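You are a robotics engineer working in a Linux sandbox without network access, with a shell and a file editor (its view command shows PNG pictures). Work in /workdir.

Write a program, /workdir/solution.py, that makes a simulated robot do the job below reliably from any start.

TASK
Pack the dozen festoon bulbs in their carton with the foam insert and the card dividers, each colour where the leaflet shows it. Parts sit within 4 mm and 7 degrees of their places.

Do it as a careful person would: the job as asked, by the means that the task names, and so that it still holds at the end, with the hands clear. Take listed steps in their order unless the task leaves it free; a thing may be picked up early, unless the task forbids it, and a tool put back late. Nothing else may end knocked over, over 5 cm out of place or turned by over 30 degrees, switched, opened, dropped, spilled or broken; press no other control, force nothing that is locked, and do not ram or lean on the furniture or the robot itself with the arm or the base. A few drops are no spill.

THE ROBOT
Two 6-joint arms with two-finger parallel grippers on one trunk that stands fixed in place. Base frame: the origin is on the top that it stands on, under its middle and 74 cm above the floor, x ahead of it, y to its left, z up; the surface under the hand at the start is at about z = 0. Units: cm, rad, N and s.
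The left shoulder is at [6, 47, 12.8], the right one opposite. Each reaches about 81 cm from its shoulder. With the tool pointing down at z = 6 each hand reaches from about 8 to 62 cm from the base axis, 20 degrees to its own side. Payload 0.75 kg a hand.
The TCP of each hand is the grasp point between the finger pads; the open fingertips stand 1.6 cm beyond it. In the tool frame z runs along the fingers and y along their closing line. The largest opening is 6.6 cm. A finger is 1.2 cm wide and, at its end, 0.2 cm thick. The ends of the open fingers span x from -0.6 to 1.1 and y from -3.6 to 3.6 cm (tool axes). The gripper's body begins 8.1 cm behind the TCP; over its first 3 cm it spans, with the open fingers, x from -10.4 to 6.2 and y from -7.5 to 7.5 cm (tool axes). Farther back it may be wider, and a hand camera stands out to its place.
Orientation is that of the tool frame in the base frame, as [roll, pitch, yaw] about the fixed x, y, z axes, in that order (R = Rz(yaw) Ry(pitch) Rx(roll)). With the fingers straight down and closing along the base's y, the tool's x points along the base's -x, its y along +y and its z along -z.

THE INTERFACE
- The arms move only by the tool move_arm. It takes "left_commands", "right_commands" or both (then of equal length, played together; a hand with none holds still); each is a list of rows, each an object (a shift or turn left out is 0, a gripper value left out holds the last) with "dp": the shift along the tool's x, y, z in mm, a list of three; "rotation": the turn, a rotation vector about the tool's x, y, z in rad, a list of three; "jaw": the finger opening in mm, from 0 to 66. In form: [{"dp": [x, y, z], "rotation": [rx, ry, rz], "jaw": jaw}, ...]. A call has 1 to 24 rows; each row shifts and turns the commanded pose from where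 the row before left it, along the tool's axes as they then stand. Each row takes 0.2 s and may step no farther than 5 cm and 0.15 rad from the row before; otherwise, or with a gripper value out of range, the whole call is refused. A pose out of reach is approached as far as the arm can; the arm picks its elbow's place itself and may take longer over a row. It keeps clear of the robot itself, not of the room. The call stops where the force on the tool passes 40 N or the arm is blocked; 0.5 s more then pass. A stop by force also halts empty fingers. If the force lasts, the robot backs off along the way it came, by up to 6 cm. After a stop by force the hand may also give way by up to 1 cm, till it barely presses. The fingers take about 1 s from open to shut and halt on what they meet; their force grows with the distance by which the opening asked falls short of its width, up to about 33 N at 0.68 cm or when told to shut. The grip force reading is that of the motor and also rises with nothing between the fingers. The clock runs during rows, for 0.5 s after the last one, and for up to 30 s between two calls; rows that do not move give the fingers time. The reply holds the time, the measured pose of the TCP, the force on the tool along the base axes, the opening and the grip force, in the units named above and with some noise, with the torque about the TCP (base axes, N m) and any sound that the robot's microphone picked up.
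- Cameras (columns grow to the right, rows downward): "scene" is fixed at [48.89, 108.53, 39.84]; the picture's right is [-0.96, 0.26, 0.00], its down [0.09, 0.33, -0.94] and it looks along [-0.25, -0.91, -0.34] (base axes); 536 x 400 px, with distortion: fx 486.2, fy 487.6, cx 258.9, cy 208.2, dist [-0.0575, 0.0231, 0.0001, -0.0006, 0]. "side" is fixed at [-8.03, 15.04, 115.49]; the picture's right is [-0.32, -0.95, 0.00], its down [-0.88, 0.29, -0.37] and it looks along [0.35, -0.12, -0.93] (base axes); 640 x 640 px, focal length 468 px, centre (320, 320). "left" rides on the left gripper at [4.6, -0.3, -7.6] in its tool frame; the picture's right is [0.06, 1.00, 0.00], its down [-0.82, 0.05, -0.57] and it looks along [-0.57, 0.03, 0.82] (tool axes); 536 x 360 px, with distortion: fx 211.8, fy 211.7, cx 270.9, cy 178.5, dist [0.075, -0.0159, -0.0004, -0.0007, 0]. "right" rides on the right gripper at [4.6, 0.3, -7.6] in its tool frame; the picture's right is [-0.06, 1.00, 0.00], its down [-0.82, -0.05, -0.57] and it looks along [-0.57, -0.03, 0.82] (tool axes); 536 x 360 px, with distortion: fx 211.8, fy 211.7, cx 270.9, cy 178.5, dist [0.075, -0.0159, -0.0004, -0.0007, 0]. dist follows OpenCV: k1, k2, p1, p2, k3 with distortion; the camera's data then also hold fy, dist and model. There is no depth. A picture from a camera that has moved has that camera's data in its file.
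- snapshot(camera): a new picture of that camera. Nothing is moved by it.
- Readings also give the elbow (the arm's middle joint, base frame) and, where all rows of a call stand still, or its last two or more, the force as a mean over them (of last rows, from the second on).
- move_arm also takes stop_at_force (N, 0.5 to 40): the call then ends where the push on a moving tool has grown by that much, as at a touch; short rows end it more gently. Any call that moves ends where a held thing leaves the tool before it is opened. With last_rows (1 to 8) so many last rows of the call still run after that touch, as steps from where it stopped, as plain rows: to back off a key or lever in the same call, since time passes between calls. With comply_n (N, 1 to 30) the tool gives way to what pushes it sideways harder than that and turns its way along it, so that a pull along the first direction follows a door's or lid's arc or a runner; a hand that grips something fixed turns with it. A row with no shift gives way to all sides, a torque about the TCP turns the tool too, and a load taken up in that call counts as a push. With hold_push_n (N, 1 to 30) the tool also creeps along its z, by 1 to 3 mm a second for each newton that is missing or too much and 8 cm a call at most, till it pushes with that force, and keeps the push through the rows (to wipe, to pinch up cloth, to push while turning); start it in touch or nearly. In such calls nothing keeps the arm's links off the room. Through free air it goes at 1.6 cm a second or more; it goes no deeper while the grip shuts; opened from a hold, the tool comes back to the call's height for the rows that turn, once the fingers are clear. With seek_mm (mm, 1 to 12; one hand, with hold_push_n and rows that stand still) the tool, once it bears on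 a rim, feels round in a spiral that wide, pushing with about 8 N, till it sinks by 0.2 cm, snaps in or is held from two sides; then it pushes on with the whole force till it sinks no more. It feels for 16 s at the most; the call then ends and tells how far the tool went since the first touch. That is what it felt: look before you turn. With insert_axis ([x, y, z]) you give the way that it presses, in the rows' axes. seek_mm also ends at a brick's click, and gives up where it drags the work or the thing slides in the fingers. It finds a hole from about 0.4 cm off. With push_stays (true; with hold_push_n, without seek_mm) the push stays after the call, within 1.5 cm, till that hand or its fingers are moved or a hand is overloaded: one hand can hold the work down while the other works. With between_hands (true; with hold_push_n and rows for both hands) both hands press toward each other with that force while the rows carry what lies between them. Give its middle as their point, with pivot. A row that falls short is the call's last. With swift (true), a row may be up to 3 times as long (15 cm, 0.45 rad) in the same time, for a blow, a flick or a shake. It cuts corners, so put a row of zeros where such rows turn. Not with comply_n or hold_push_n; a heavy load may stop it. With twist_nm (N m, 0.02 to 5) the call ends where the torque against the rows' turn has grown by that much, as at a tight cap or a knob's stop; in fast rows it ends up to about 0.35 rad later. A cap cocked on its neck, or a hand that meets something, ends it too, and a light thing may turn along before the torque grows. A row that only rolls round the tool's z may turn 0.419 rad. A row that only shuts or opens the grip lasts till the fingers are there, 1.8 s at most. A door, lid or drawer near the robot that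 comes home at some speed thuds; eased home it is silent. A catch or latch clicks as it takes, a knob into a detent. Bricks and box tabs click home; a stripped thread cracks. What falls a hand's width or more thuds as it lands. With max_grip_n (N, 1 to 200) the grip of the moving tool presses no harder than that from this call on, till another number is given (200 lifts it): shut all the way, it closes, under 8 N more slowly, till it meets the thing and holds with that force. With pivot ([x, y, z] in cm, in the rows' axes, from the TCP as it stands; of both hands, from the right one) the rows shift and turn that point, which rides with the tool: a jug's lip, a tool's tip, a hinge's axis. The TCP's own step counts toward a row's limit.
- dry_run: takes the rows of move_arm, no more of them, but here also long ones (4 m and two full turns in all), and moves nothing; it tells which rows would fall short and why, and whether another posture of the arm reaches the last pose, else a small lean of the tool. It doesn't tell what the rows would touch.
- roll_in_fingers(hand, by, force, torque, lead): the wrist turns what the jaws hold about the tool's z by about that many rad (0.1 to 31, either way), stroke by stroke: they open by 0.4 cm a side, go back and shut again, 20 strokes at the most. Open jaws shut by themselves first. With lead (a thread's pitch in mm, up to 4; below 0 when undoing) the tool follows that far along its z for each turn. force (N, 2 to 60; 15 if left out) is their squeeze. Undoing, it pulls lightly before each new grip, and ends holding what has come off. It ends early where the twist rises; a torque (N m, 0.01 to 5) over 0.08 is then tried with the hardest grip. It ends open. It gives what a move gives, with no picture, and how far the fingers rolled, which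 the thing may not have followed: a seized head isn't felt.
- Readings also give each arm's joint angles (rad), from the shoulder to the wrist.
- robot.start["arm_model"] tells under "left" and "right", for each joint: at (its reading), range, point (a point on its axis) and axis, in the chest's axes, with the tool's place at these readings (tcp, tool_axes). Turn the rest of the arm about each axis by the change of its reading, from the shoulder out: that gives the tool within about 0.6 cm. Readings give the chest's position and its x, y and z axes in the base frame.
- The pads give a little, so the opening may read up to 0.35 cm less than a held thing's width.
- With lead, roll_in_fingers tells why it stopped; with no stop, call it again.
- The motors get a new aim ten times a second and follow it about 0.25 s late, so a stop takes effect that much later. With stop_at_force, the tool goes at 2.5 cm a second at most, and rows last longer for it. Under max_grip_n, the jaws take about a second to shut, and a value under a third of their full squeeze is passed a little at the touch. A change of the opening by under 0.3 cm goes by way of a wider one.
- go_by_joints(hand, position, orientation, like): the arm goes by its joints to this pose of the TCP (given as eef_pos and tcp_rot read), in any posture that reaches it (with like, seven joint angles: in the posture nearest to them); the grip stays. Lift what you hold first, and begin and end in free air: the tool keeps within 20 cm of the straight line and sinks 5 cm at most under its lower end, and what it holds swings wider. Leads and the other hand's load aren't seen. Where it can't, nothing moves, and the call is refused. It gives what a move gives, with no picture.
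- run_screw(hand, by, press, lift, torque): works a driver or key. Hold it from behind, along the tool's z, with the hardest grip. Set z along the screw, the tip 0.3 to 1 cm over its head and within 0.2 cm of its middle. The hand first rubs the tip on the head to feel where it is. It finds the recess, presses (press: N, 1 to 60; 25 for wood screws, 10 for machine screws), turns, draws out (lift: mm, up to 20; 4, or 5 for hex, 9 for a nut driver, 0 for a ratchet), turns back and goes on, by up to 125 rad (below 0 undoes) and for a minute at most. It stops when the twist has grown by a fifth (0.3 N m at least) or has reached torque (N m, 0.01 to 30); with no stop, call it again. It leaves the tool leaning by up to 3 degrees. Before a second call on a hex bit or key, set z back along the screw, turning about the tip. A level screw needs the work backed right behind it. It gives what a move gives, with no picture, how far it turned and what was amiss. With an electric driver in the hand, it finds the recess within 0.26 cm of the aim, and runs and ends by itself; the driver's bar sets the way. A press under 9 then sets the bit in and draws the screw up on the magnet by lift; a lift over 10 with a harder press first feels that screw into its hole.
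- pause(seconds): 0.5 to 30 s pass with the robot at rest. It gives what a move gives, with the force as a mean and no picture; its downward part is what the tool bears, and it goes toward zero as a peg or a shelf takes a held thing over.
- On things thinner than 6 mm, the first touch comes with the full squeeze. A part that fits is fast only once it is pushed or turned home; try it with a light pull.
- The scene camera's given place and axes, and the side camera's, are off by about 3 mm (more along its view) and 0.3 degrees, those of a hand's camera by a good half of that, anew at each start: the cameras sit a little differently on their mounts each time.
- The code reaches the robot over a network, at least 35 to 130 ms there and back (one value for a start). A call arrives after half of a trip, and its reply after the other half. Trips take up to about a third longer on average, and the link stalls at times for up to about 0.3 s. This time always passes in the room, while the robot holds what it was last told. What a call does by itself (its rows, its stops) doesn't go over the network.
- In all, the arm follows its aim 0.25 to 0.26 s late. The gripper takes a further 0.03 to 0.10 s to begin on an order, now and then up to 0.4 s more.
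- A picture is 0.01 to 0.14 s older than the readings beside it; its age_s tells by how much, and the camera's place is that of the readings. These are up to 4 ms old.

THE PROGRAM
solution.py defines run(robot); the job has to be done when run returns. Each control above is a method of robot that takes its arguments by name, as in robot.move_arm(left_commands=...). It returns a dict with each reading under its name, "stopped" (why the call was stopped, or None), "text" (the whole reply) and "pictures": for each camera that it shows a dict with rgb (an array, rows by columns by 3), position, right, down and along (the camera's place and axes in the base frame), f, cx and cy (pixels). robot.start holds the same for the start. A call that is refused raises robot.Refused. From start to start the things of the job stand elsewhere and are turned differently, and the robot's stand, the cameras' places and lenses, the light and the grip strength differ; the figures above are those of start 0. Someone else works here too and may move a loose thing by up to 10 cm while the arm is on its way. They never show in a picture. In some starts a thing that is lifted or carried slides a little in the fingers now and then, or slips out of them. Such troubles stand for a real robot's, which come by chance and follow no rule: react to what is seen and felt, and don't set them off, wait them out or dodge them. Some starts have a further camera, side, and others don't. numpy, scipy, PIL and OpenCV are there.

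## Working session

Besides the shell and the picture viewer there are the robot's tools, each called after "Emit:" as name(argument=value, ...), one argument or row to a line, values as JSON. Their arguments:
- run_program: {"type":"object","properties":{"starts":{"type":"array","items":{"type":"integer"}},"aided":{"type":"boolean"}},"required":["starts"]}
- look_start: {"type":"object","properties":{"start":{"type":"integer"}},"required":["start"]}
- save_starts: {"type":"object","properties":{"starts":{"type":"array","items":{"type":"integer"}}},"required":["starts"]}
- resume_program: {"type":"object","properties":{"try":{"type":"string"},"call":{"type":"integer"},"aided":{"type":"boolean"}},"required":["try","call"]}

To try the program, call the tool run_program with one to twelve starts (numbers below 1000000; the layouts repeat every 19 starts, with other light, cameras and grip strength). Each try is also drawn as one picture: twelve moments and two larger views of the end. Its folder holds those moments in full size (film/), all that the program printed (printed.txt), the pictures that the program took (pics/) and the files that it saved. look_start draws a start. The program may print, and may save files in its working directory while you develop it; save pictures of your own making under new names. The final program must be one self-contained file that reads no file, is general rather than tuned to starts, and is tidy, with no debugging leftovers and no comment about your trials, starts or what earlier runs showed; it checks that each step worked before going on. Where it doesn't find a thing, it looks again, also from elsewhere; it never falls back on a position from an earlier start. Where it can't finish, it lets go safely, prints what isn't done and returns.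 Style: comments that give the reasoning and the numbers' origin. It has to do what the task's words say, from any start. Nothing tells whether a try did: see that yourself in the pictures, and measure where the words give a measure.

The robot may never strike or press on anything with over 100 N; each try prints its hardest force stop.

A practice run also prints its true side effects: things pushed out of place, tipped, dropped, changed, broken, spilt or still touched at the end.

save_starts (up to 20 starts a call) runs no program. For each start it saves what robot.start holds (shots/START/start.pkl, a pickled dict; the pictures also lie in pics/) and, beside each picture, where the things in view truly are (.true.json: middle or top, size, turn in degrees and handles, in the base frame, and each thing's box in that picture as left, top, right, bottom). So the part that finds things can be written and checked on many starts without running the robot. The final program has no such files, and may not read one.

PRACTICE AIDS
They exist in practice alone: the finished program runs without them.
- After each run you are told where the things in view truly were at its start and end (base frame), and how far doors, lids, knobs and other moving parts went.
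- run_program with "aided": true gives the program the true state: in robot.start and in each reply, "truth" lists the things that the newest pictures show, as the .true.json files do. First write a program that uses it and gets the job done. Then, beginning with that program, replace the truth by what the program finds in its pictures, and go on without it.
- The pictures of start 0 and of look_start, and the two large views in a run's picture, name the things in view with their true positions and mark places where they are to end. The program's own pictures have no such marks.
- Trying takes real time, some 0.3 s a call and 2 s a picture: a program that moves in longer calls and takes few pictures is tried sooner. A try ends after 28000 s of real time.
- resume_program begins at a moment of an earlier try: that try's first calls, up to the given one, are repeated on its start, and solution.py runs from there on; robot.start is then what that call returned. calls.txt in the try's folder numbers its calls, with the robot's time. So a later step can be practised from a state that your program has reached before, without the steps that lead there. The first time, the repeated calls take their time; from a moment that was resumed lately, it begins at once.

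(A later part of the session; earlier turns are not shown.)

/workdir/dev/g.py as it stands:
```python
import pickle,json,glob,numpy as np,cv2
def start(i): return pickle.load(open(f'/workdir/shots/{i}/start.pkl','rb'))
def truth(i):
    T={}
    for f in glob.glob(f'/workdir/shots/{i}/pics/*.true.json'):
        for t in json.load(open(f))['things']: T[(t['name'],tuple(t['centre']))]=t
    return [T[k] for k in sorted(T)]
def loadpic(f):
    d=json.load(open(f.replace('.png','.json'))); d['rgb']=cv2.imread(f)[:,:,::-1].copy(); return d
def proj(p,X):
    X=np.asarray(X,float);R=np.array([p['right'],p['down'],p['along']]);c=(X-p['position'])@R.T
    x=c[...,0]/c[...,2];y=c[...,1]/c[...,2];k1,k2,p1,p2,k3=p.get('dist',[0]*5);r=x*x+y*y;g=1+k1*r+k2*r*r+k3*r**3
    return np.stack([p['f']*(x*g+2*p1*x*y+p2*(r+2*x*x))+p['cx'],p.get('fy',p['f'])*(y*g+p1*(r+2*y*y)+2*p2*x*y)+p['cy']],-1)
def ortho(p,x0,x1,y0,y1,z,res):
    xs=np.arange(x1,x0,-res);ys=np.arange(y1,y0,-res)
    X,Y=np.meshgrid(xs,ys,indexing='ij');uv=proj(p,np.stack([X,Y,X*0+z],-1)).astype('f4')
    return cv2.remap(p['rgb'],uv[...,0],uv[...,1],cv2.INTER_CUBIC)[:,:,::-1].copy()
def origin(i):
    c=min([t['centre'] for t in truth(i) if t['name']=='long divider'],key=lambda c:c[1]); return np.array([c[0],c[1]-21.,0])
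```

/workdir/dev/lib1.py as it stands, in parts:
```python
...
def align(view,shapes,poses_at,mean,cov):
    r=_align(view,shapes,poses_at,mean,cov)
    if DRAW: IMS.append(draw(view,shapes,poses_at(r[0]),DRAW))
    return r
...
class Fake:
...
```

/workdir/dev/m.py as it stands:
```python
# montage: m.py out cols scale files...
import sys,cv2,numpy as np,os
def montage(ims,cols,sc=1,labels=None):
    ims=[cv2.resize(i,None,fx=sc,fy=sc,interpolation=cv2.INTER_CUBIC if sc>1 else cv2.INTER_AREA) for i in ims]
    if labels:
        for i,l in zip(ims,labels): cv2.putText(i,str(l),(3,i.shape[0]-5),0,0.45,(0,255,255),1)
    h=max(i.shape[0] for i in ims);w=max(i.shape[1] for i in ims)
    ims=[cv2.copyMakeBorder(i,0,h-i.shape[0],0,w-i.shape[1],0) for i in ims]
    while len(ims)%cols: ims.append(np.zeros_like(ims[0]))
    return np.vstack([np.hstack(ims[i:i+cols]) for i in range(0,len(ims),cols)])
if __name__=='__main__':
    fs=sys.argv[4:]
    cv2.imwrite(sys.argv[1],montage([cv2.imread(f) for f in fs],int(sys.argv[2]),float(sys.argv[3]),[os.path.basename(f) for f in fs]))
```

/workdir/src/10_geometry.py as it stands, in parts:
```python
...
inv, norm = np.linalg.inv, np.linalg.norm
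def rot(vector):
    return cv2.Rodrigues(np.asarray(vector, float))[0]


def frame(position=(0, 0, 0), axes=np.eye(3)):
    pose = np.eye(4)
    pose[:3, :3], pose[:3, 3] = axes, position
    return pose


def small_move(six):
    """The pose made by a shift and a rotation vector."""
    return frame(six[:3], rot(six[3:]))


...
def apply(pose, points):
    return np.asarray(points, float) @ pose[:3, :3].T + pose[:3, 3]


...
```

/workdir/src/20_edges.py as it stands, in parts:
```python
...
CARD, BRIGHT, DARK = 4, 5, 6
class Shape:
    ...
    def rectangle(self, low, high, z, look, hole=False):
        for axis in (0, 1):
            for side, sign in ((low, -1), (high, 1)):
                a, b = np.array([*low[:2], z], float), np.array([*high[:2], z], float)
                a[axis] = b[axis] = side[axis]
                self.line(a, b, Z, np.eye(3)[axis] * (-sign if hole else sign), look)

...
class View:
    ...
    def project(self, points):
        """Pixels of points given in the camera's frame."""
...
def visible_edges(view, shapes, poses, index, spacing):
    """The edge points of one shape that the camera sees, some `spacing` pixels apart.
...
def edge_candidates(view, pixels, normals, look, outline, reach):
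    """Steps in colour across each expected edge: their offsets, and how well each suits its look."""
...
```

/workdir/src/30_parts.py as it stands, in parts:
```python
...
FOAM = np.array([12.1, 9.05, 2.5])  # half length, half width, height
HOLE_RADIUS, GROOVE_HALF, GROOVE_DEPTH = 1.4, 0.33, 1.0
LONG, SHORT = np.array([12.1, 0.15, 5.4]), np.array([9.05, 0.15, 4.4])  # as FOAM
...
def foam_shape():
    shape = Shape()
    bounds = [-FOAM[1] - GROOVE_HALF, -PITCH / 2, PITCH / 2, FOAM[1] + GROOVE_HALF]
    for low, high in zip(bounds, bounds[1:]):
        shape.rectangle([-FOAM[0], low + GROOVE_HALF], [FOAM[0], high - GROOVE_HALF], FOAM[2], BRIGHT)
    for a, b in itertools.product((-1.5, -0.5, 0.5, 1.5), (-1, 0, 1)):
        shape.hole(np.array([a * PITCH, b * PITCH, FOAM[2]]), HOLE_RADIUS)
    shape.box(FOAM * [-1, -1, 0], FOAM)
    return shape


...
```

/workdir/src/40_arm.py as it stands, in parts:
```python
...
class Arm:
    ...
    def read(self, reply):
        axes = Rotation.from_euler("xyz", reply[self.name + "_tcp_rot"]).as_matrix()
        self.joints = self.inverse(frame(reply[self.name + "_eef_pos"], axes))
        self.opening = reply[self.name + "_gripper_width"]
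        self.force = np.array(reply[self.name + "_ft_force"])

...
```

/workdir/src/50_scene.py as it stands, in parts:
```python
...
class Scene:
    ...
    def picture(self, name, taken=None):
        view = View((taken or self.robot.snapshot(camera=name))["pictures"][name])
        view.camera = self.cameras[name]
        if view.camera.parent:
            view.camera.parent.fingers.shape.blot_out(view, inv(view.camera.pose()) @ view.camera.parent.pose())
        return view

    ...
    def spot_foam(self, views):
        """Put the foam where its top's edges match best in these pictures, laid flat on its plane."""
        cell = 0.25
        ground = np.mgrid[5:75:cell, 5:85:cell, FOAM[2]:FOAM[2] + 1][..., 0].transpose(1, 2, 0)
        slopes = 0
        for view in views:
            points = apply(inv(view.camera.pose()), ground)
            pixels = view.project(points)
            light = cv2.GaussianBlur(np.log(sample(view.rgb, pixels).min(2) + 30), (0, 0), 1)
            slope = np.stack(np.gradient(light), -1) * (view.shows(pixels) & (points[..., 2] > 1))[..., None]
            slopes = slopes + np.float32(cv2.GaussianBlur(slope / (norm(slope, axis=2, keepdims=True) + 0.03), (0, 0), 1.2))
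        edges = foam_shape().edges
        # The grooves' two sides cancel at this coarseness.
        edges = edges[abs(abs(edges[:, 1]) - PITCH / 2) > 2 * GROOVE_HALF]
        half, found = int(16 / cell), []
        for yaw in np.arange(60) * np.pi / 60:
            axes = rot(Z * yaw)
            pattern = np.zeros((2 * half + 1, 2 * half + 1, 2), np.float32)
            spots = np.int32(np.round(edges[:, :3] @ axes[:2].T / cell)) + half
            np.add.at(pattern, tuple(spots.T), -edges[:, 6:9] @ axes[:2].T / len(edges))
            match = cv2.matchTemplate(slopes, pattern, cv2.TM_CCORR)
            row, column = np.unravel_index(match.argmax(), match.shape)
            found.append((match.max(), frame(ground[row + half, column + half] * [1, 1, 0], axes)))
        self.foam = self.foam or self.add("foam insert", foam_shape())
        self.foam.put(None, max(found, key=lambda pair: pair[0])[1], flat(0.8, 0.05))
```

Emit:
run_program(
  starts=[0,8],
  aided=true,
)

```text
start 0: the program ran to its end; ended at 91 s after 60 calls; force stops 0; side effects: none; picture: runs/009_start0/film.png
truly, at the start (base frame, cm): foam insert middle [38.5, 52.2, 1.3], turned 163.0 degrees; long divider middle [31.0, 24.6, 3.5], turned 0.0 degrees; long divider middle [31.0, 21.0, 3.5], turned 0.0 degrees; short divider middle [31.0, 35.4, 3.0], turned 0.0 degrees; short divider middle [31.0, 31.8, 3.0], turned 0.0 degrees; short divider middle [31.0, 28.2, 3.0], turned 0.0 degrees; red festoon bulb middle [22.3, -34.2, 4.3], turned 90.0 degrees; yellow festoon bulb middle [20.8, -43.0, 3.9], turned 1.0 degrees; green festoon bulb middle [41.5, -43.0, 3.9], turned 172.0 degrees; blue festoon bulb middle [55.9, -23.5, 3.9], turned 120.0 degrees; green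 festoon bulb middle [10.7, -7.8, 3.9], turned 179.0 degrees; blue festoon bulb middle [47.3, -32.6, 3.9], turned 39.0 degrees; red festoon bulb middle [33.3, -44.3, 3.9], turned 79.0 degrees; yellow festoon bulb middle [5.2, -30.0, 3.9], turned -33.0 degrees; yellow festoon bulb middle [7.4, -15.5, 3.9], turned -114.0 degrees; red festoon bulb middle [15.8, 9.6, 3.9], turned -91.0 degrees
truly, at the end (base frame, cm): foam insert middle [31.1, 2.9, 1.7], turned -90.0 degrees; long divider middle [31.0, 24.6, 3.5], turned 0.0 degrees; long divider middle [31.0, 21.0, 3.5], turned 0.0 degrees; short divider middle [31.0, 35.4, 3.0], turned 0.0 degrees; short divider middle [31.0, 31.8, 3.0], turned 0.0 degrees; short divider middle [31.0, 28.2, 3.0], turned 0.0 degrees; red festoon bulb middle [22.3, -34.2, 4.3], turned 90.0 degrees; yellow festoon bulb middle [20.8, -43.0, 3.9], turned 1.0 degrees; green festoon bulb middle [41.5, -43.0, 3.9], turned 172.0 degrees; blue festoon bulb middle [55.9, -23.5, 3.9], turned 120.0 degrees; green festoon bulb middle [10.7, -7.8, 3.9], turned 179.0 degrees; blue festoon bulb middle [47.3, -32.6, 3.9], turned 39.0 degrees; red festoon bulb middle [33.3, -44.3, 3.9], turned 79.0 degrees; yellow festoon bulb middle [5.2, -30.0, 3.9], turned -33.0 degrees; yellow festoon bulb middle [7.4, -15.5, 3.9], turned -114.0 degrees; red festoon bulb middle [15.8, 9.6, 3.9], turned -91.0 degrees
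calls 60 real 105 s

start 8: the program ran to its end; ended at 0 s after 0 calls; force stops 0; side effects: none; picture: runs/009_start8/film.png
truly, at the start (base frame, cm): foam insert middle [35.9, 42.3, 1.3], turned 46.0 degrees; long divider middle [36.0, 14.6, 3.5], turned 0.0 degrees; long divider middle [36.0, 11.0, 3.5], turned 0.0 degrees; short divider middle [36.0, 25.4, 3.0], turned 0.0 degrees; short divider middle [36.0, 21.8, 3.0], turned 0.0 degrees; short divider middle [36.0, 18.2, 3.0], turned 0.0 degrees; red festoon bulb middle [57.2, -31.8, 3.9], turned -86.0 degrees; yellow festoon bulb middle [45.5, -52.0, 3.9], turned -172.0 degrees; green festoon bulb middle [56.1, -40.0, 3.9], turned -146.0 degrees; blue festoon bulb middle [38.8, -51.8, 3.9], turned -89.0 degrees; green festoon bulb middle [21.6, -52.4, 3.9], turned 82.0 degrees; blue festoon bulb middle [33.2, -24.4, 3.9], turned 129.0 degrees; red festoon bulb middle [15.9, -18.0, 3.9], turned 17.0 degrees; yellow festoon bulb middle [34.1, -37.0, 4.3], turned 59.0 degrees; yellow festoon bulb middle [18.2, 5.1, 3.9], turned 61.0 degrees; red festoon bulb middle [25.1, -23.5, 3.9], turned -100.0 degrees
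truly, at the end (base frame, cm): foam insert middle [35.9, 42.3, 1.3], turned 46.0 degrees; long divider middle [36.0, 14.6, 3.5], turned 0.0 degrees; long divider middle [36.0, 11.0, 3.5], turned 0.0 degrees; short divider middle [36.0, 25.4, 3.0], turned 0.0 degrees; short divider middle [36.0, 21.8, 3.0], turned 0.0 degrees; short divider middle [36.0, 18.2, 3.0], turned 0.0 degrees; red festoon bulb middle [57.2, -31.8, 3.9], turned -86.0 degrees; yellow festoon bulb middle [45.5, -52.0, 3.9], turned -172.0 degrees; green festoon bulb middle [56.1, -40.0, 3.9], turned -146.0 degrees; blue festoon bulb middle [38.8, -51.8, 3.9], turned -89.0 degrees; green festoon bulb middle [21.6, -52.4, 3.9], turned 82.0 degrees; blue festoon bulb middle [33.2, -24.4, 3.9], turned 129.0 degrees; red festoon bulb middle [15.9, -18.0, 3.9], turned 17.0 degrees; yellow festoon bulb middle [34.1, -37.0, 4.3], turned 59.0 degrees; yellow festoon bulb middle [18.2, 5.1, 3.9], turned 61.0 degrees; red festoon bulb middle [25.1, -23.5, 3.9], turned -100.0 degrees
Traceback (most recent call last):
  File "solution.py", line 1115, in run
    try: _run(R)
         ~~~~^^^
  File "solution.py", line 1052, in run
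    job.place_foam()
    ~~~~~~~~~~~~~~^^
  File "solution.py", line 1087, in g
    try: return f(self,*a,**k)
                ~^^^^^^^^^^^^^
  File "solution.py", line 1013, in place_foam
    grip, goal = self.choose(arm, foam, grips, goals, 11, 5.5)
                 ~~~~~~~~~~~^^^^^^^^^^^^^^^^^^^^^^^^^^^^^^^^^^
  File "solution.py", line 1087, in g
    try: return f(self,*a,**k)
                ~^^^^^^^^^^^^^
  File "solution.py", line 1002, in choose
    raise Trouble(f"no grip on the {thing.name} is within reach")
<run_path>.Trouble: no grip on the foam insert is within reach

calls 0 real 5 s
```

```bash
cd /workdir; cut -c1-230 runs/009_start0/log.txt; python3 dev/m.py v/a.png 3 0.55 $(ls runs/009_start0/o*.jpg | sed -n '5,13p')
```

```text
   0 > find_bench t=0
   0 FIT side car0.76 tra0.88 lon0.77 lon0.70 sho0.73 sho0.95 sho0.67 foa0.86
   0 FIT scene car0.66 tra0.21 lon0.73 lon0.68 sho0.86 sho0.86 sho0.66 foa0.99
   0 FIT left car0.90 lon0.98 lon1.00 sho1.00 sho0.92 sho0.96 foa1.00 fin0.94 | left [  1.2   11.35  23.2  179.82   0.89 176.63] d[-0.6   0.01 -0.03] 3.71
   0 FIT right car0.74 tra0.92 fin0.75 | right [ -0.52 -22.44  30.07 179.64  -1.49 178.87] d[-0.13 -0.55  0.31] 1.91
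   0 FIT side lea0.99
   0 FIT scene lea1.00
   0 FIT left lea1.00 fin0.92 | left [  1.13  11.39  23.14 179.93   1.22 176.68] d[-0.06  0.02 -0.03] 0.27
   0 FIT right lea0.90 fin0.76 | right [  -0.28  -21.96   29.86 -179.51   -1.72  178.89] d[ 0.32  0.51 -0.15] 1.05
   0 > place_foam t=5
   0 > choose left foam insert 11 5.5 t=5
   0 > travel left t=5
   1   mv left 22 dq [ -6.28 -14.72  -3.06  20.62   3.88  -9.34] bias [ -4.39 -10.31  -2.14  14.43   2.71  -6.54] dp [-0.1   0.18  0.57] F [7.7 0.8 2.9] w 6.59
   2 jaw [(5.5, 0.0)]
   2 > watch right t=11
   2 > travel right t=11
   4   mv right 32 dq [ 4.33 -7.23  0.28 -4.21 -5.24  4.31] bias [ 3.03 -5.06  0.2  -2.95 -3.67  3.02] dp [-0.06  0.03  0.2 ] F [ 5.2  3.9 -0.5] w 6.59
   5 FIT right car0.78 foa0.39 lon0.73 sho1.00 sho0.18 sho0.48 fin0.78 | right [ -1.63 -21.22  19.02 179.21  50.77 -93.91] d[-0.51  0.5  -0.37] 1.06
   6 FIT left foa0.99 fin0.95 | left [   7.4    49.48   16.57  179.91   -0.49 -107.1 ] d[-0.3   0.03  0.09] 0.69
   7   mv left 12 dq [ 2.62  6.03  5.75  5.37 -8.42 -8.01] bias [ -2.56  -6.08   1.89  18.19  -3.18 -12.14] dp [-0.11  0.16 -0.35] F [ 1.6 -0.1  3.2] w 5.5
   8 FIT left foa0.82 fin0.94 | left [   7.73   49.35    6.29 -179.73   -0.2  -107.63] d[-0.08  0.02 -0.06] 0.03
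   9   mv left 2 dq [-0.54  2.86 -1.26  5.7  -0.54 -7.15] bias [ -2.94  -4.08   1.    22.18  -3.56 -17.14] dp [ 0.02  0.08 -0.07] F [ 1.5 -0.7  4.1] w 5.5
  10   mv left 1 dq [-0.39 -1.76 -1.33  1.69  3.64  0.15] bias [ -3.21  -5.32   0.07  23.37  -1.01 -17.04] dp [-0.01  0.01  0.09] F [-4.6 -0.9  0.6] w 5.5
  10 steer 2 miss [-0.01  0.01  0.09] max 0.10 F [-4.6 -0.9  0.6]
  11   mv left 2 dq [ 5.13  1.47  3.98 -6.63 -3.96 10.2 ] bias [ 0.38 -4.29  2.86 18.73 -3.78 -9.9 ] dp [-0.1   0.05 -0.14] F [ 1.3 -0.2  2.5] w 5.5
  12   mv left 1 dq [-0.61 -1.83  0.98  1.29 -0.66 -0.53] bias [ -0.04  -5.57   3.54  19.63  -4.24 -10.27] dp [-0.01 -0.    0.04] F [-1.2  0.   2.4] w 5.5
  12 steer 2 miss [-0.01  0.    0.04] max 0.04 F [-1.2  0.   2.4]
  13 FIT left foa0.66 fin0.76 | left [   7.69   49.51    2.98  179.95   -0.37 -107.13] d[-0.02  0.01  0.02] 0.26
  14 jaw [(3.44, 18.8)]
  15 FIT left foa0.57 fin0.58 | left [   7.53   49.53    2.76  179.96   -0.75 -107.25] d[-0.  0. -0.] 0.01 | foam  [  7.46  49.28   0.02  -0.58   0.33 162.69] d[-0.16  0.03  0.02] 0.70
  16   mv left 12 dq [ -9.16 -13.03  -9.97  -2.31   6.46   3.  ] bias [ -6.45 -14.69  -3.44  18.01   0.28  -8.17] dp [ 0.22 -0.31  0.71] F [-0.2  0.1 -4.8] w 3.42
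  17 FIT left foa0.55 fin0.84 | left [   7.32   49.84   13.05  179.05   -1.04 -106.58] d[-0. -0.  0.] 0.01 | foam  [  7.21  49.61  10.26  -0.94  -0.13 163.47] d[ 0.    0.03 -0.05] 0.81
  18 FIT scene car0.67 tra0.25 foa0.88 lon0.52 lon0.52 sho0.00 | foam  [  7.23  49.65  10.25   0.11  -0.66 163.49] d[ 0.02  0.04 -0.01] 1.18
  18 > travel left t=37
  20   mv left 37 dq [ 1.41 13.53  3.12 -8.07 -5.55  4.46] bias [-5.46 -5.22 -1.26 12.37 -3.6  -5.05] dp [ 0.08 -0.15 -0.59] F [-6.8  4.1 -4.2] w 3.42
  22   mv left 36 dq [  6.17   8.31  -6.05 -13.85  -2.88   6.35] bias [-1.14  0.6  -5.49  2.67 -5.62 -0.61] dp [ 0.13 -0.16 -0.24] F [-5.3  9.9 -2.7] w 3.42
  23   mv left 2 dq [ 3.24 -1.19 16.95 -7.89 -5.09  0.84] bias [ 1.13 -0.24  6.38 -2.85 -9.18 -0.02] dp [-0.14  0.25 -0.45] F [-0.1 -3.1  2.9] w 3.42
  24   mv left 1 dq [ 0.17 -1.3   5.18  2.04  1.95 -1.08] bias [ 1.25 -1.15 10.01 -1.43 -7.82 -0.77] dp [-0.04  0.16 -0.09] F [ 1.5 -1.2  2.7] w 3.42
  25   mv left 1 dq [-1.83 -1.99 -3.68  1.57  1.49  0.01] bias [-0.04 -2.54  7.43 -0.33 -6.77 -0.76] dp [-0.03 -0.08  0.21] F [ 2.3 -3.2  2.5] w 3.42
  26   mv left 1 dq [ 0.51 -2.54  2.91 -2.91 -4.65  6.79] bias [  0.32  -4.32   9.47  -2.36 -10.02   3.99] dp [-0.02 -0.04  0.04] F [-3.3  5.7 -3.9] w 3.42
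  27   mv left 1 dq [ 3.2  -1.69  3.16 -2.97 -1.26  5.48] bias [  2.56  -5.5   11.68  -4.44 -10.91   7.83] dp [ 0.06  0.09 -0.01] F [ 3.5 -5.1  1.6] w 3.42
  28   mv left 1 dq [ 0.15 -1.25  2.11  1.56 -0.54 -6.03] bias [  2.66  -6.38  13.16  -3.35 -11.29   3.61] dp [ 0.01  0.05 -0.  ] F [ 2.1 -6.3  2. ] w 3.42
  29   mv left 1 dq [-2.41 -1.42 -6.32  1.64  8.22 -5.56] bias [ 0.97 -7.37  8.73 -2.2  -5.53 -0.28] dp [-0.09 -0.03  0.26] F [ 4.8 -7.8  1.6] w 3.42
  30   mv left 1 dq [-2.71 -1.73 -5.47  1.59  0.78 -0.86] bias [-0.92 -8.58  4.9  -1.09 -4.98 -0.89] dp [-0.04 -0.15  0.25] F [-1.4  2.8 -4.1] w 3.42
  31   mv left 1 dq [ 2.72 -1.42  0.7  -2.91 -3.52  3.01] bias [ 0.98 -9.58  5.39 -3.13 -7.45  1.22] dp [ 0.09 -0.01  0.05] F [-1.7  5.3 -4.7] w 3.42
  32   mv left 1 dq [ 0.8  -1.14  1.24 -1.56  3.    2.95] bias [  1.54 -10.38   6.26  -4.21  -5.35   3.29] dp [-0.04  0.08  0.02] F [ 2.8 -4.5 -1.1] w 3.42
  32 steer 10 miss [-0.04  0.09  0.02] max 0.13 F [ 2.8 -4.5 -1.1]
  33 FIT left foa0.80 fin0.56 | left [ -0.26  -0.07  12.64 179.38  -1.7    0.02] d[ 0.  0. -0.] 0.00 | foam  [ -0.11  -0.13   9.91   1.33  -0.94 -90.02] d[-0.15 -0.04  0.03] 1.44
  34 FIT right car0.68 foa0.82 fin0.78 | right [ -1.77 -21.35  19.2  179.86  51.04 -93.63] d[-0.04  0.01  0.01] 0.04 | foam  [ -0.02  -0.12   9.92   1.04  -0.82 -90.13] d[0.09 0.01 0.01] 0.33
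  35   mv left 1 dq [-2.48 11.18 -5.05  3.15  3.54 -4.67] bias [-0.19 -2.55  2.72 -2.01 -2.88  0.02] dp [-0.03 -0.07 -0.41] F [-5.4  8.8 -2.8] w 3.42
  36   mv left 1 dq [-0.23  0.94  1.1   0.5  -2.21 -2.19] bias [-0.35 -1.9   3.49 -1.66 -4.42 -1.52] dp [ 0.01 -0.02 -0.08] F [-5.7  9.9 -3.9] w 3.42
  36 steer 2 miss [ 0.01 -0.02 -0.08] max 0.10 F [-5.7  9.9 -3.9]
  37 FIT left foa0.80 fin0.57 | left [  -0.09    0.04   12.21 -179.76   -0.44   -0.07] d[0. 0. 0.] 0.00 | foam  [ -0.01   0.     9.48  -0.06  -0.07 -90.1 ] d[-0.   -0.01 -0.  ] 0.07
  38 FIT right car0.70 foa0.85 fin0.79 | right [ -1.79 -21.35  19.2  179.84  51.13 -93.64] d[-0.01 -0.    0.01] 0.03 | foam  [ -0.04   0.01   9.47  -0.04   0.22 -90.17] d[-0.03  0.01 -0.01] 0.29
  39   mv left 2 dq [ 0.46 -1.71 10.53  1.55 -7.01  1.84] bias [-0.02 -3.1  10.86 -0.58 -9.33 -0.23] dp [-0.01  0.13 -0.23] F [ 1.2 -2.1  2.9] w 3.42
  40   mv left 1 dq [ 0.28 -0.64 -4.14 -2.49  3.03  2.26] bias [ 0.17 -3.55  7.96 -2.32 -7.21  1.35] dp [-0.01 -0.05  0.15] F [ 0.8 -3.9  3.4] w 3.42
  40 steer 2 miss [-0.01 -0.06  0.15] max 0.21 F [ 0.8 -3.9  3.4]
  41 FIT left foa0.80 fin0.57 | left [  -0.07    0.1    10.48 -179.73   -0.59    0.16] d[-0.  0. -0.] 0.01 | foam  [  0.01   0.05   7.75   0.11   0.01 -89.88] d[ 0.   -0.01  0.  ] 0.15
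  42 FIT right car0.87 foa0.89 fin0.81 | right [ -1.8  -21.35  19.22 179.93  51.11 -93.54] d[-0.01  0.    0.01] 0.03 | foam  [  0.02   0.06   7.72   0.13   0.18 -89.91] d[ 0.01  0.01 -0.02] 0.17
  43   mv left 4 dq [-0.54 -0.94  6.06  2.1  -5.01  1.53] bias [ -0.21  -4.2   12.21  -0.85 -10.72   2.42] dp [-0.02  0.06 -0.13] F [ 0.6 -1.8  3.2] w 3.42
  44   mv left 1 dq [-2.52 -1.57  3.03  1.17 -3.05 -1.14] bias [ -1.97  -5.3   14.32  -0.03 -12.85   1.62] dp [-0.1  -0.04 -0.01] F [ 0.9 -3.   3.3] w 3.42
  44 steer 2 miss [-0.09 -0.04 -0.01] max 0.13 F [ 0.9 -3.   3.3]
  45 FIT left car0.73 foa0.80 fin0.57 | left [   0.04    0.11    7.11 -179.87   -0.45    0.06] d[ 0.02  0.01 -0.03] 0.14 | foam  [  0.12   0.05   4.37   0.01  -0.11 -89.99] d[ 0.03  0.01 -0.03] 0.21
  46 FIT right car0.72 foa0.89 lon0.52 sho0.21 sho0.33 fin0.84 | right [  -1.84  -21.35   19.24 -179.96   51.12  -93.56] d[-0.02 -0.01 -0.01] 0.04 | foam  [  0.09   0.06   4.35  -0.05   0.04 -90.09] d[-0.03  0.02 -0.02] 0.19
  47   mv left 2 dq [ 2.06  1.3  -1.64 -2.89  1.16 -0.46] bias [ -0.53  -4.39  13.17  -2.05 -12.04   1.3 ] dp [ 0.05  0.01 -0.02] F [ 1.3 -2.3  2. ] w 3.42
  47 steer 1 miss [ 0.04  0.01 -0.02] max 0.10 F [ 1.3 -2.3  2. ]
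  48 FIT left foa0.79 fin0.59 | left [  -0.13    0.04    4.17 -179.84   -0.66   -0.11] d[ 0. -0.  0.] 0.01 | foam  [ -0.05   0.01   1.41   0.11  -0.05 -90.16] d[-0.    0.02 -0.02] 0.10
  49 FIT right car0.73 foa0.91 lon0.54 sho0.09 sho0.12 fin0.79 | right [  -1.81  -21.38   19.26 -179.96   51.11  -93.57] d[ 0. -0.  0.] 0.05 | foam  [ -0.02  -0.02   1.36   0.06  -0.08 -90.16] d[ 0.03 -0.03 -0.05] 0.05
  50   mv left 1 dq [ -0.49   5.59 -10.82  -0.78  12.75   0.84] bias [-0.88 -0.48  5.59 -2.6  -3.11  1.89] dp [-0.02 -0.04  0.02] F [ 0.8 -3.2  2.8] w 3.42
  50 steer 1 miss [-0.03 -0.02  0.02] max 0.14 F [ 0.8 -3.2  2.8]
  51 FIT left foa0.80 fin0.55 | left [ -0.05   0.07   3.46 179.86  -0.86   0.11] d[0.   0.   0.01] 0.03 | foam  [  0.02   0.06   0.64  -0.05  -0.23 -89.94] d[-0.02  0.04 -0.04] 0.33
  52 FIT right car0.72 foa0.86 lon0.33 sho0.08 sho0.10 fin0.78 | right [  -1.81  -21.38   19.27 -179.97   51.1   -93.57] d[-0.01  0.    0.  ] 0.01 | foam  [  0.04   0.08   0.68   0.09  -0.27 -89.93] d[0.02 0.02 0.04] 0.15
  53   mv left 1 dq [-1.23  3.09 -4.81 -1.21 -0.07  2.33] bias [-1.74  1.69  2.23 -3.45 -3.16  3.52] dp [-0.01 -0.14 -0.02] F [-4.6 10.4  2.2] w 3.42
  54   mv left 1 dq [-1.07  1.54 -2.34  0.63  2.61  0.89] bias [-2.49  2.77  0.59 -3.01 -1.33  4.14] dp [-0.03 -0.02 -0.01] F [-5.5 10.4  3.6] w 3.42
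  54 steer 2 miss [-0.04 -0.02 -0.01] max 0.08 F [-5.5 10.4  3.6]
  55 FIT left foa0.81 fin0.55 | left [  -0.04    0.01    3.12 -179.97   -0.85    0.17] d[0. 0. 0.] 0.02 | foam  [  0.02   0.04   0.28  -0.25   0.12 -89.86] d[-0.02  0.02 -0.03] 0.35
  56 FIT right car0.72 foa0.91 lon0.18 sho0.08 fin0.78 | right [  -1.81  -21.38   19.29 -179.98   51.2   -93.47] d[-0.01  0.   -0.  ] 0.02 | foam  [  0.03   0.05   0.34  -0.07   0.17 -89.86] d[0.01 0.02 0.06] 0.18
  57 jaw [(5.52, 0.1)]
  58   mv left 13 dq [  2.65 -25.56  -2.8    1.88   0.13  -6.07] bias [ -0.63 -15.12  -1.37  -1.7   -1.24  -0.1 ] dp [0.16 0.07 1.37] F [-0.5  0.7 -4.8] w 5.52
  59 FIT left car0.87 foa0.96 lon1.00 fin0.89 | left [  -0.42   -0.18   13.57 -178.6     0.23   -0.58] d[-0.05 -0.02  0.01] 0.21
  60 FIT right car0.70 foa0.94 lon0.48 sho0.71 sho0.14 sho0.28 fin0.78 | right [  -1.8   -21.38   19.34 -179.87   51.12  -93.46] d[-0.  0.  0.] 0.03
  60 END robot [-30.74  -3.15  -0.     0.    -0.    -0.11]
  60 END bench [ 0. -0.  0. -0.  0. -0.]
  60 END carton [ 0. -0. -0.  0.  0. -0.]
  60 END tray [ 0.28 -0.01  0.    0.   -0.   -0.3 ]
  60 END long divider [ 0.   18.06  0.83  0.26 -0.02 -0.28]
  60 END long divider [ 0.03 21.66  0.8   0.39 -0.03 -0.25]
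  60 END short divider [ 0.03 25.25  0.82  0.23 -0.02 -0.19]
  60 END short divider [ 0.11 28.85  0.82  0.15 -0.02 -0.2 ]
  60 END short divider [ 0.11 32.46  0.83  0.26 -0.03 -0.25]
  60 END leaflet [ 18.28  -0.03   0.7   -0.42 -59.4    0.12]
  60 END foam insert [  0.03  -0.05   0.39   0.38   0.03 -89.84]
  60 bench [30.74  3.2   0.    0.    0.    0.11]
```

View /workdir/v/a.png

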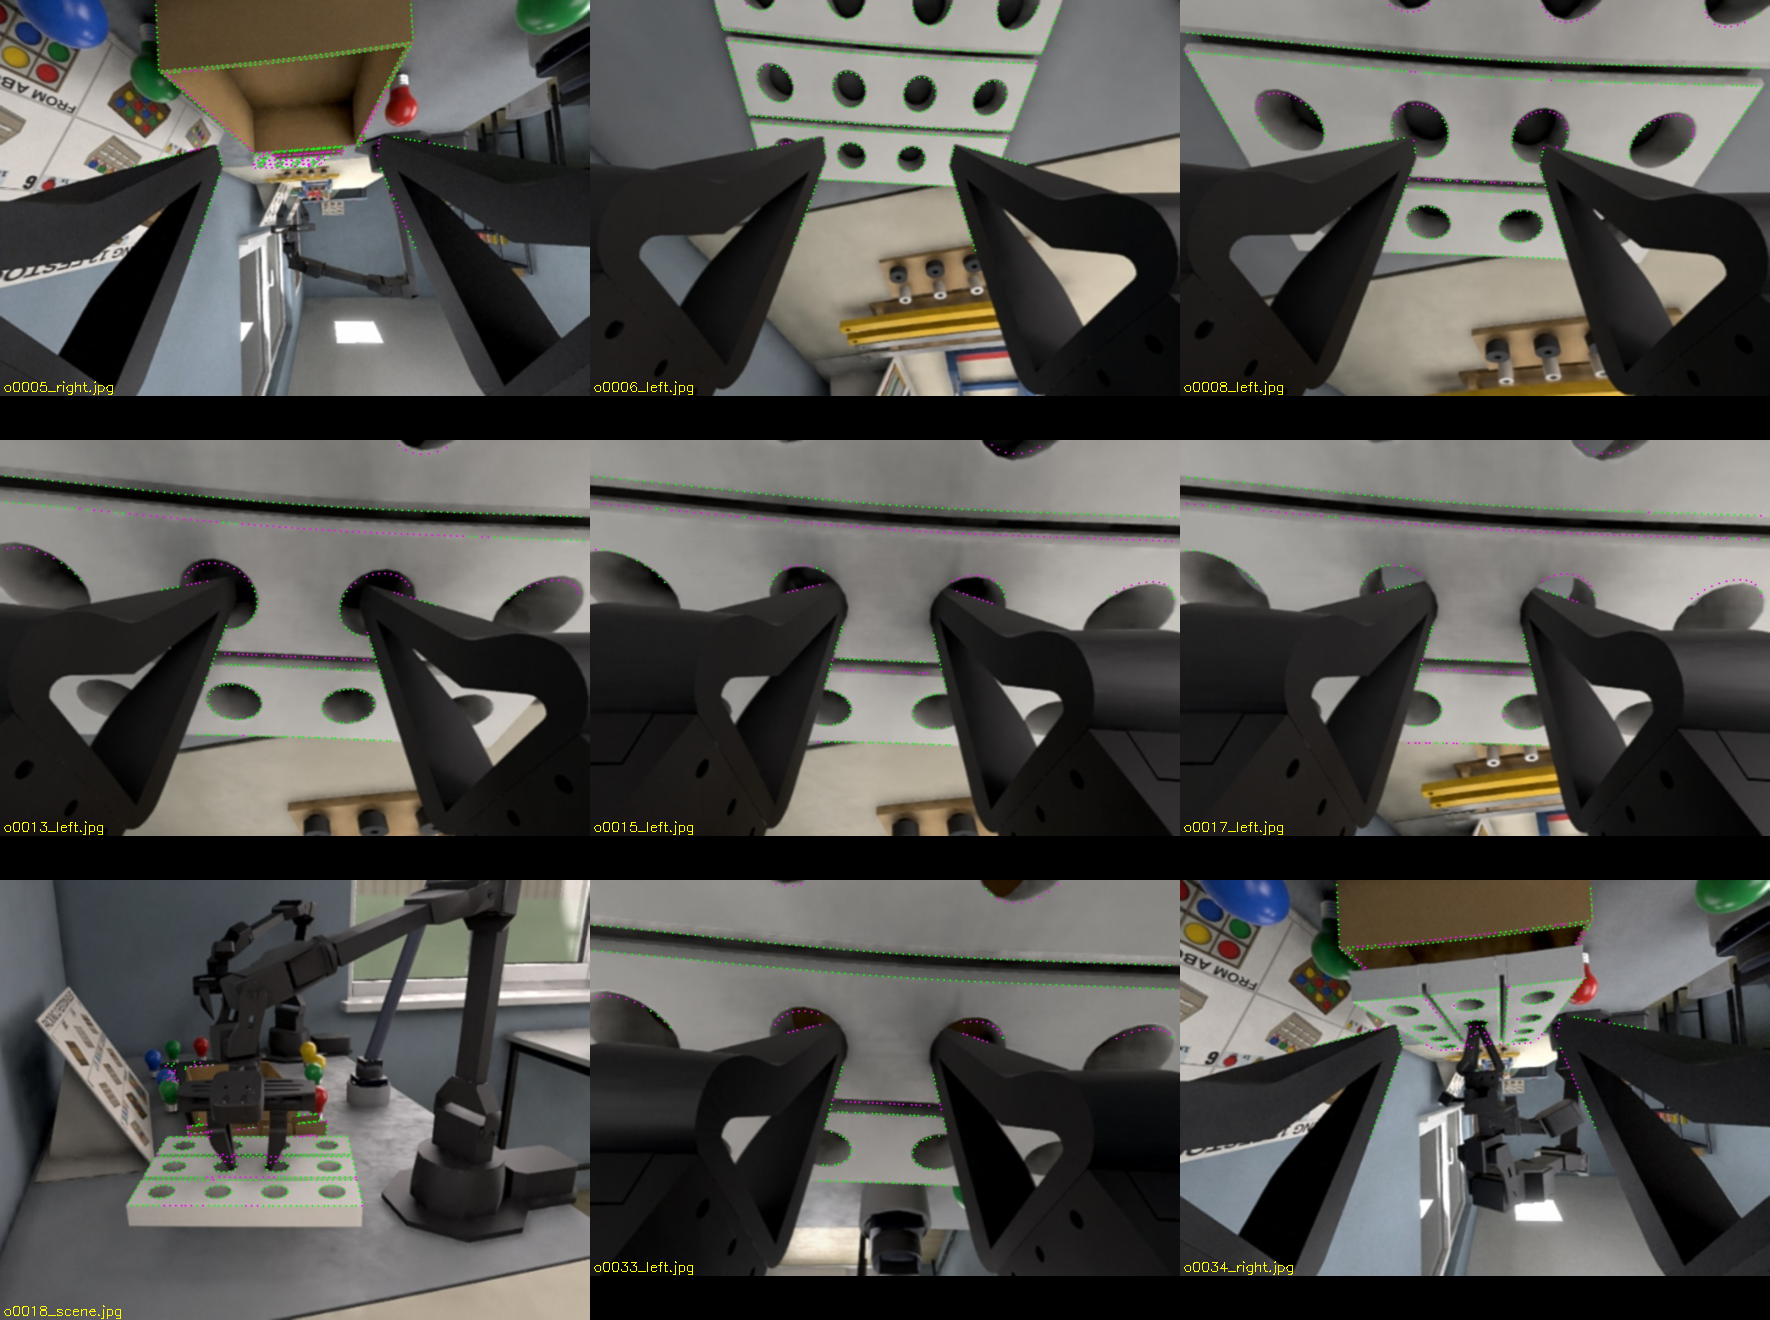

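```bash
cd /workdir/dev; ls ../runs/009_start0/pics | grep png | tr '\n' ' '; cat > t4.py <<'E'
import lib1
from lib1 import *
from scipy.optimize import least_squares
def pic(n): return loadpic(glob.glob(f'../runs/009_start0/pics/{n:03d}_*.png')[0])
a=cv2.resize(pic(34)['rgb'][50:150,130:330,::-1],None,fx=7,fy=7,interpolation=cv2.INTER_CUBIC)
b=cv2.resize(pic(8)['rgb'][20:220,100:500,::-1],None,fx=3.5,fy=3.5,interpolation=cv2.INTER_CUBIC)
cv2.imwrite('../v/a.png',np.vstack([a,b]))
E
python3 t4.py
```

```text
000_left.png 000_right.png 000_scene.png 000_side.png 007_right.png 008_left.png 011_left.png 016_left.png 019_left.png 021_left.png 022_scene.png 041_left.png 042_right.png 045_left.png 046_right.png 050_left.png 051_right.png 055_left.png 056_right.png 058_left.png 059_right.png 062_left.png 063_right.png 066_left.png 067_right.png 071_left.png 072_right.png Traceback (most recent call last):
  File "/workdir/dev/t4.py", line 1, in <module>
    import lib1
  File "/workdir/dev/lib1.py", line 5, in <module>
    for f in sorted(_g.glob('/workdir/src/*.py')): exec(compile(open(f).read(),f,'exec'))
                                                        ~~~~~~~^^^^^^^^^^^^^^^^^^^^^^^^^
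  File "/workdir/src/55_ways.py", line 4
    def clearance(self, arm, spare=()):
IndentationError: unexpected indent
```

View /workdir/v/a.png

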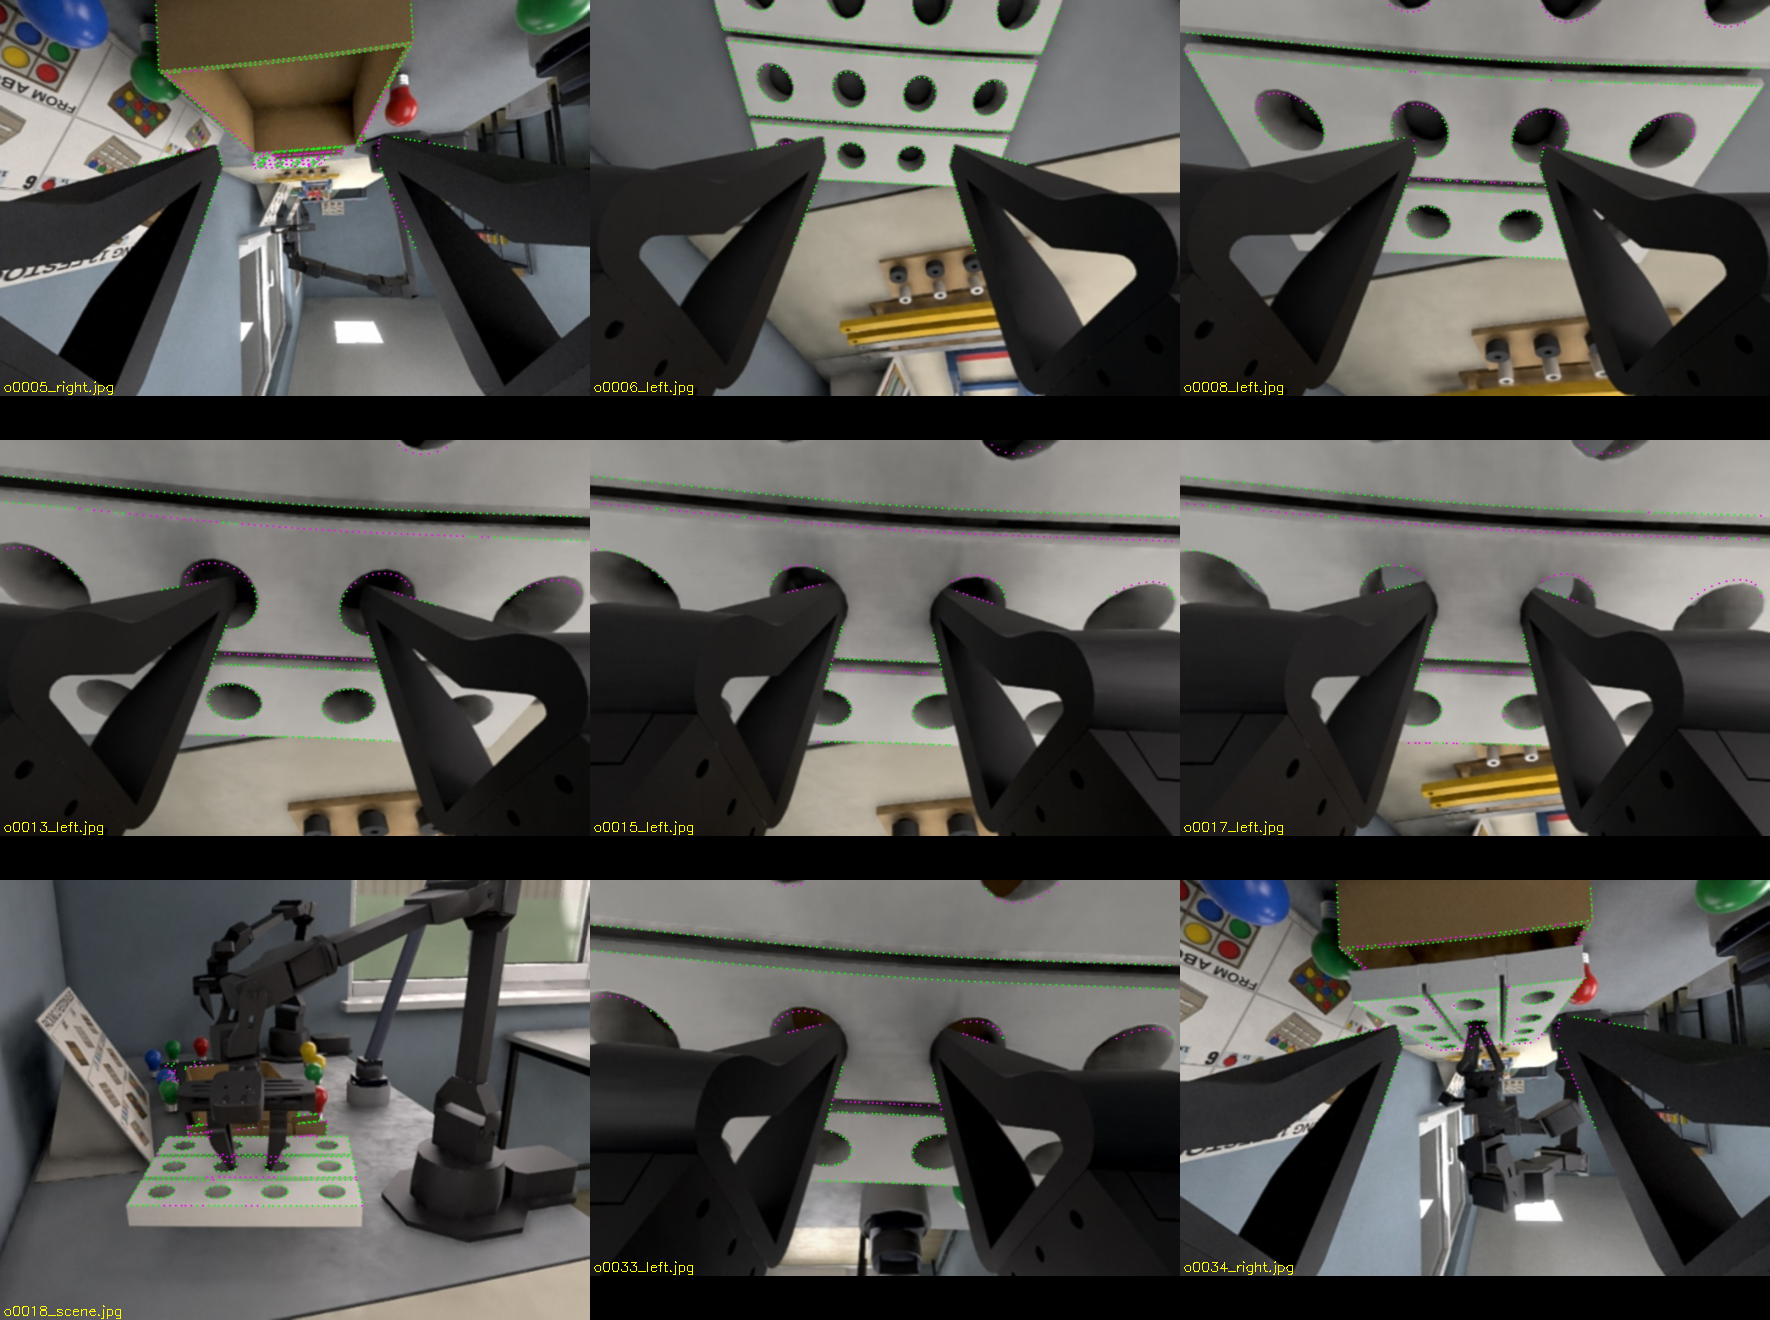

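```bash
cd /workdir/dev; head -12 ../runs/009_start0/calls.txt | cut -c1-150; python3 - <<'E'
s=open('lib1.py').read()
s=s.replace("for f in sorted(_g.glob('/workdir/src/*.py')): exec(compile(open(f).read(),f,'exec'))","open('/tmp/all.py','w').write(_s:=''.join(open(f).read() for f in sorted(_g.glob('/workdir/src/*.py'))));exec(compile(_s,'/tmp/all.py','exec'))")
open('lib1.py','w').write(s)
E
sed -i 's/pic(34)/pic(42)/;s/pic(8)/pic(11)/' t4.py; python3 t4.py && python3 -c "
import cv2;a=cv2.imread('../v/a.png');cv2.imwrite('../v/a.png',cv2.resize(a,None,fx=.7,fy=.7,interpolation=cv2.INTER_AREA))"
```

```text
1 10.2 s move_arm
2 11.6 s move_arm
3 17.3 s move_arm
4 19.7 s move_arm
5 19.8 s snapshot
6 20.6 s snapshot
7 24.6 s move_arm
8 24.7 s snapshot
9 26.3 s move_arm
10 27.1 s move_arm
11 28.1 s move_arm
12 28.9 s move_arm
```

View /workdir/v/a.png

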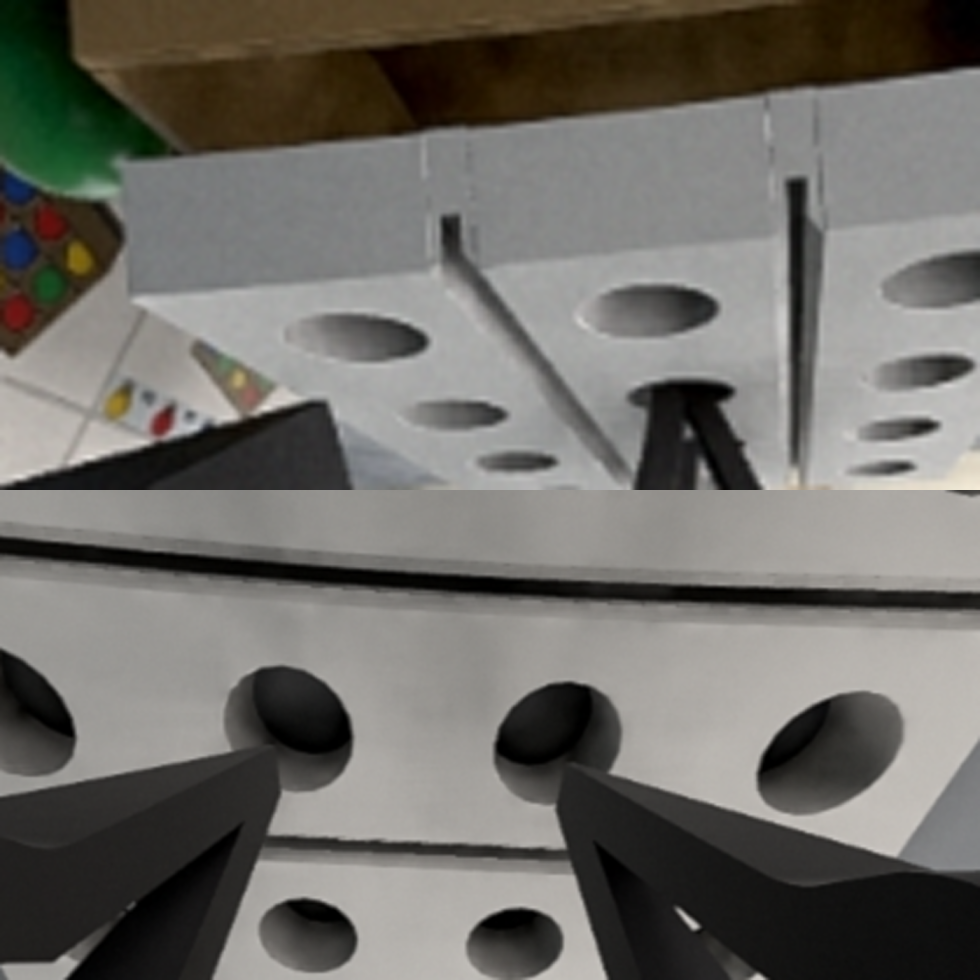

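```bash
cd /workdir; python3 - <<'E'
p='src/30_parts.py';s=open(p).read()
a=s.index("    bounds = [-FOAM[1]");b=s.index("    for a, b in itertools.product((-1.5")
s=s[:a]+"    shape.rectangle(-FOAM, FOAM, FOAM[2], BRIGHT)\n"+s[b:]
s=s.replace("HOLE_RADIUS, GROOVE_HALF, GROOVE_DEPTH = 1.4, 0.33, 1.0","HOLE_RADIUS, GROOVE_DEPTH = 1.4, 1.0")
open(p,'w').write(s)
p='src/50_scene.py';s=open(p).read()
a=s.index("        # The grooves' two sides");b=s.index("        half, found")
s=s[:a]+s[b:]
open(p,'w').write(s)
E
cd dev; cat > t4.py <<'E'
import lib1
from lib1 import *
from scipy.optimize import least_squares
def pic(n): return loadpic(glob.glob(f'../runs/009_start0/pics/{n:03d}_*.png')[0])
for n,pose in((8,frame([38.5,52.2,0],rot(Z*np.radians(163)))),(11,frame([38.5,52.2,0],rot(Z*np.radians(163)))),(16,frame([38.5,52.2,0],rot(Z*np.radians(163)))),(71,frame([31,3,.4],rot(Z*np.pi/2))),(42,frame([31,3,9.9],rot(Z*np.pi/2)))):
    S=Scene(Fake(0));S.left.opening=5.5;v=S.picture('left' if n!=42 else 'right',{'pictures':{'left':pic(n),'right':pic(n)}})
    C=inv(v.told)@pose;sh_=foam_shape()
    m,c,t=align(v,[sh_],lambda s:[small_move(s)@C],np.zeros(6),np.diag([.4]*3+[.03]*3)**2);C=small_move(m)@C
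    P,px,nn,look,ol=visible_edges(v,[sh_],[C],0,3);w,su=edge_candidates(v,px,nn,look,ol,6);k=(su*np.exp(-.5*(w/2)**2)).argmax(1);w=w[range(len(w)),k];su=su[range(len(su)),k]
    ok=su>.3;P,px,nn,w=P[ok],px[ok],nn[ok],w[ok]
    cen=np.c_[np.floor(P[:,0]/6.1)+.5,np.round(P[:,1]/6.1)];ish=abs(norm(P[:,:2]-cen*6.1,axis=1)-1.4)<.01
    def res(x):
        Q=P.copy();Q[ish,:2]=cen[ish]*[6.1,x[7]]+(P[ish,:2]-cen[ish]*6.1)*x[6]/1.4;Q[~ish,:2]*=x[8:10]/FOAM[:2]
        return np.r_[((v.project(apply(small_move(x[:6])@C,Q))-px)*nn).sum(1)-w,(x[7:]-[6.1,12.1,9.05])*.5]
    r=least_squares(res,np.r_[np.zeros(6),1.4,6.1,12.1,9.05],loss='soft_l1',f_scale=.3);print(n,t,r.x[6:],np.median(abs(r.fun)))
E
python3 t4.py
```

```text
8 [[224. 230.]] [ 1.407  6.1   12.087  9.039] 0.05928181935285878
11 [[252. 254.]] [ 1.424  6.103 12.084  9.038] 0.0975978015705952
16 [[157. 168.]] [ 1.431  6.106 12.092  9.047] 0.11286302595719429
71 [[226. 234.]] [ 1.408  6.101 12.087  9.036] 0.06803231937922585
42 [[145. 195.]] [ 1.388  6.091 12.112  9.049] 0.07846739464053724
```

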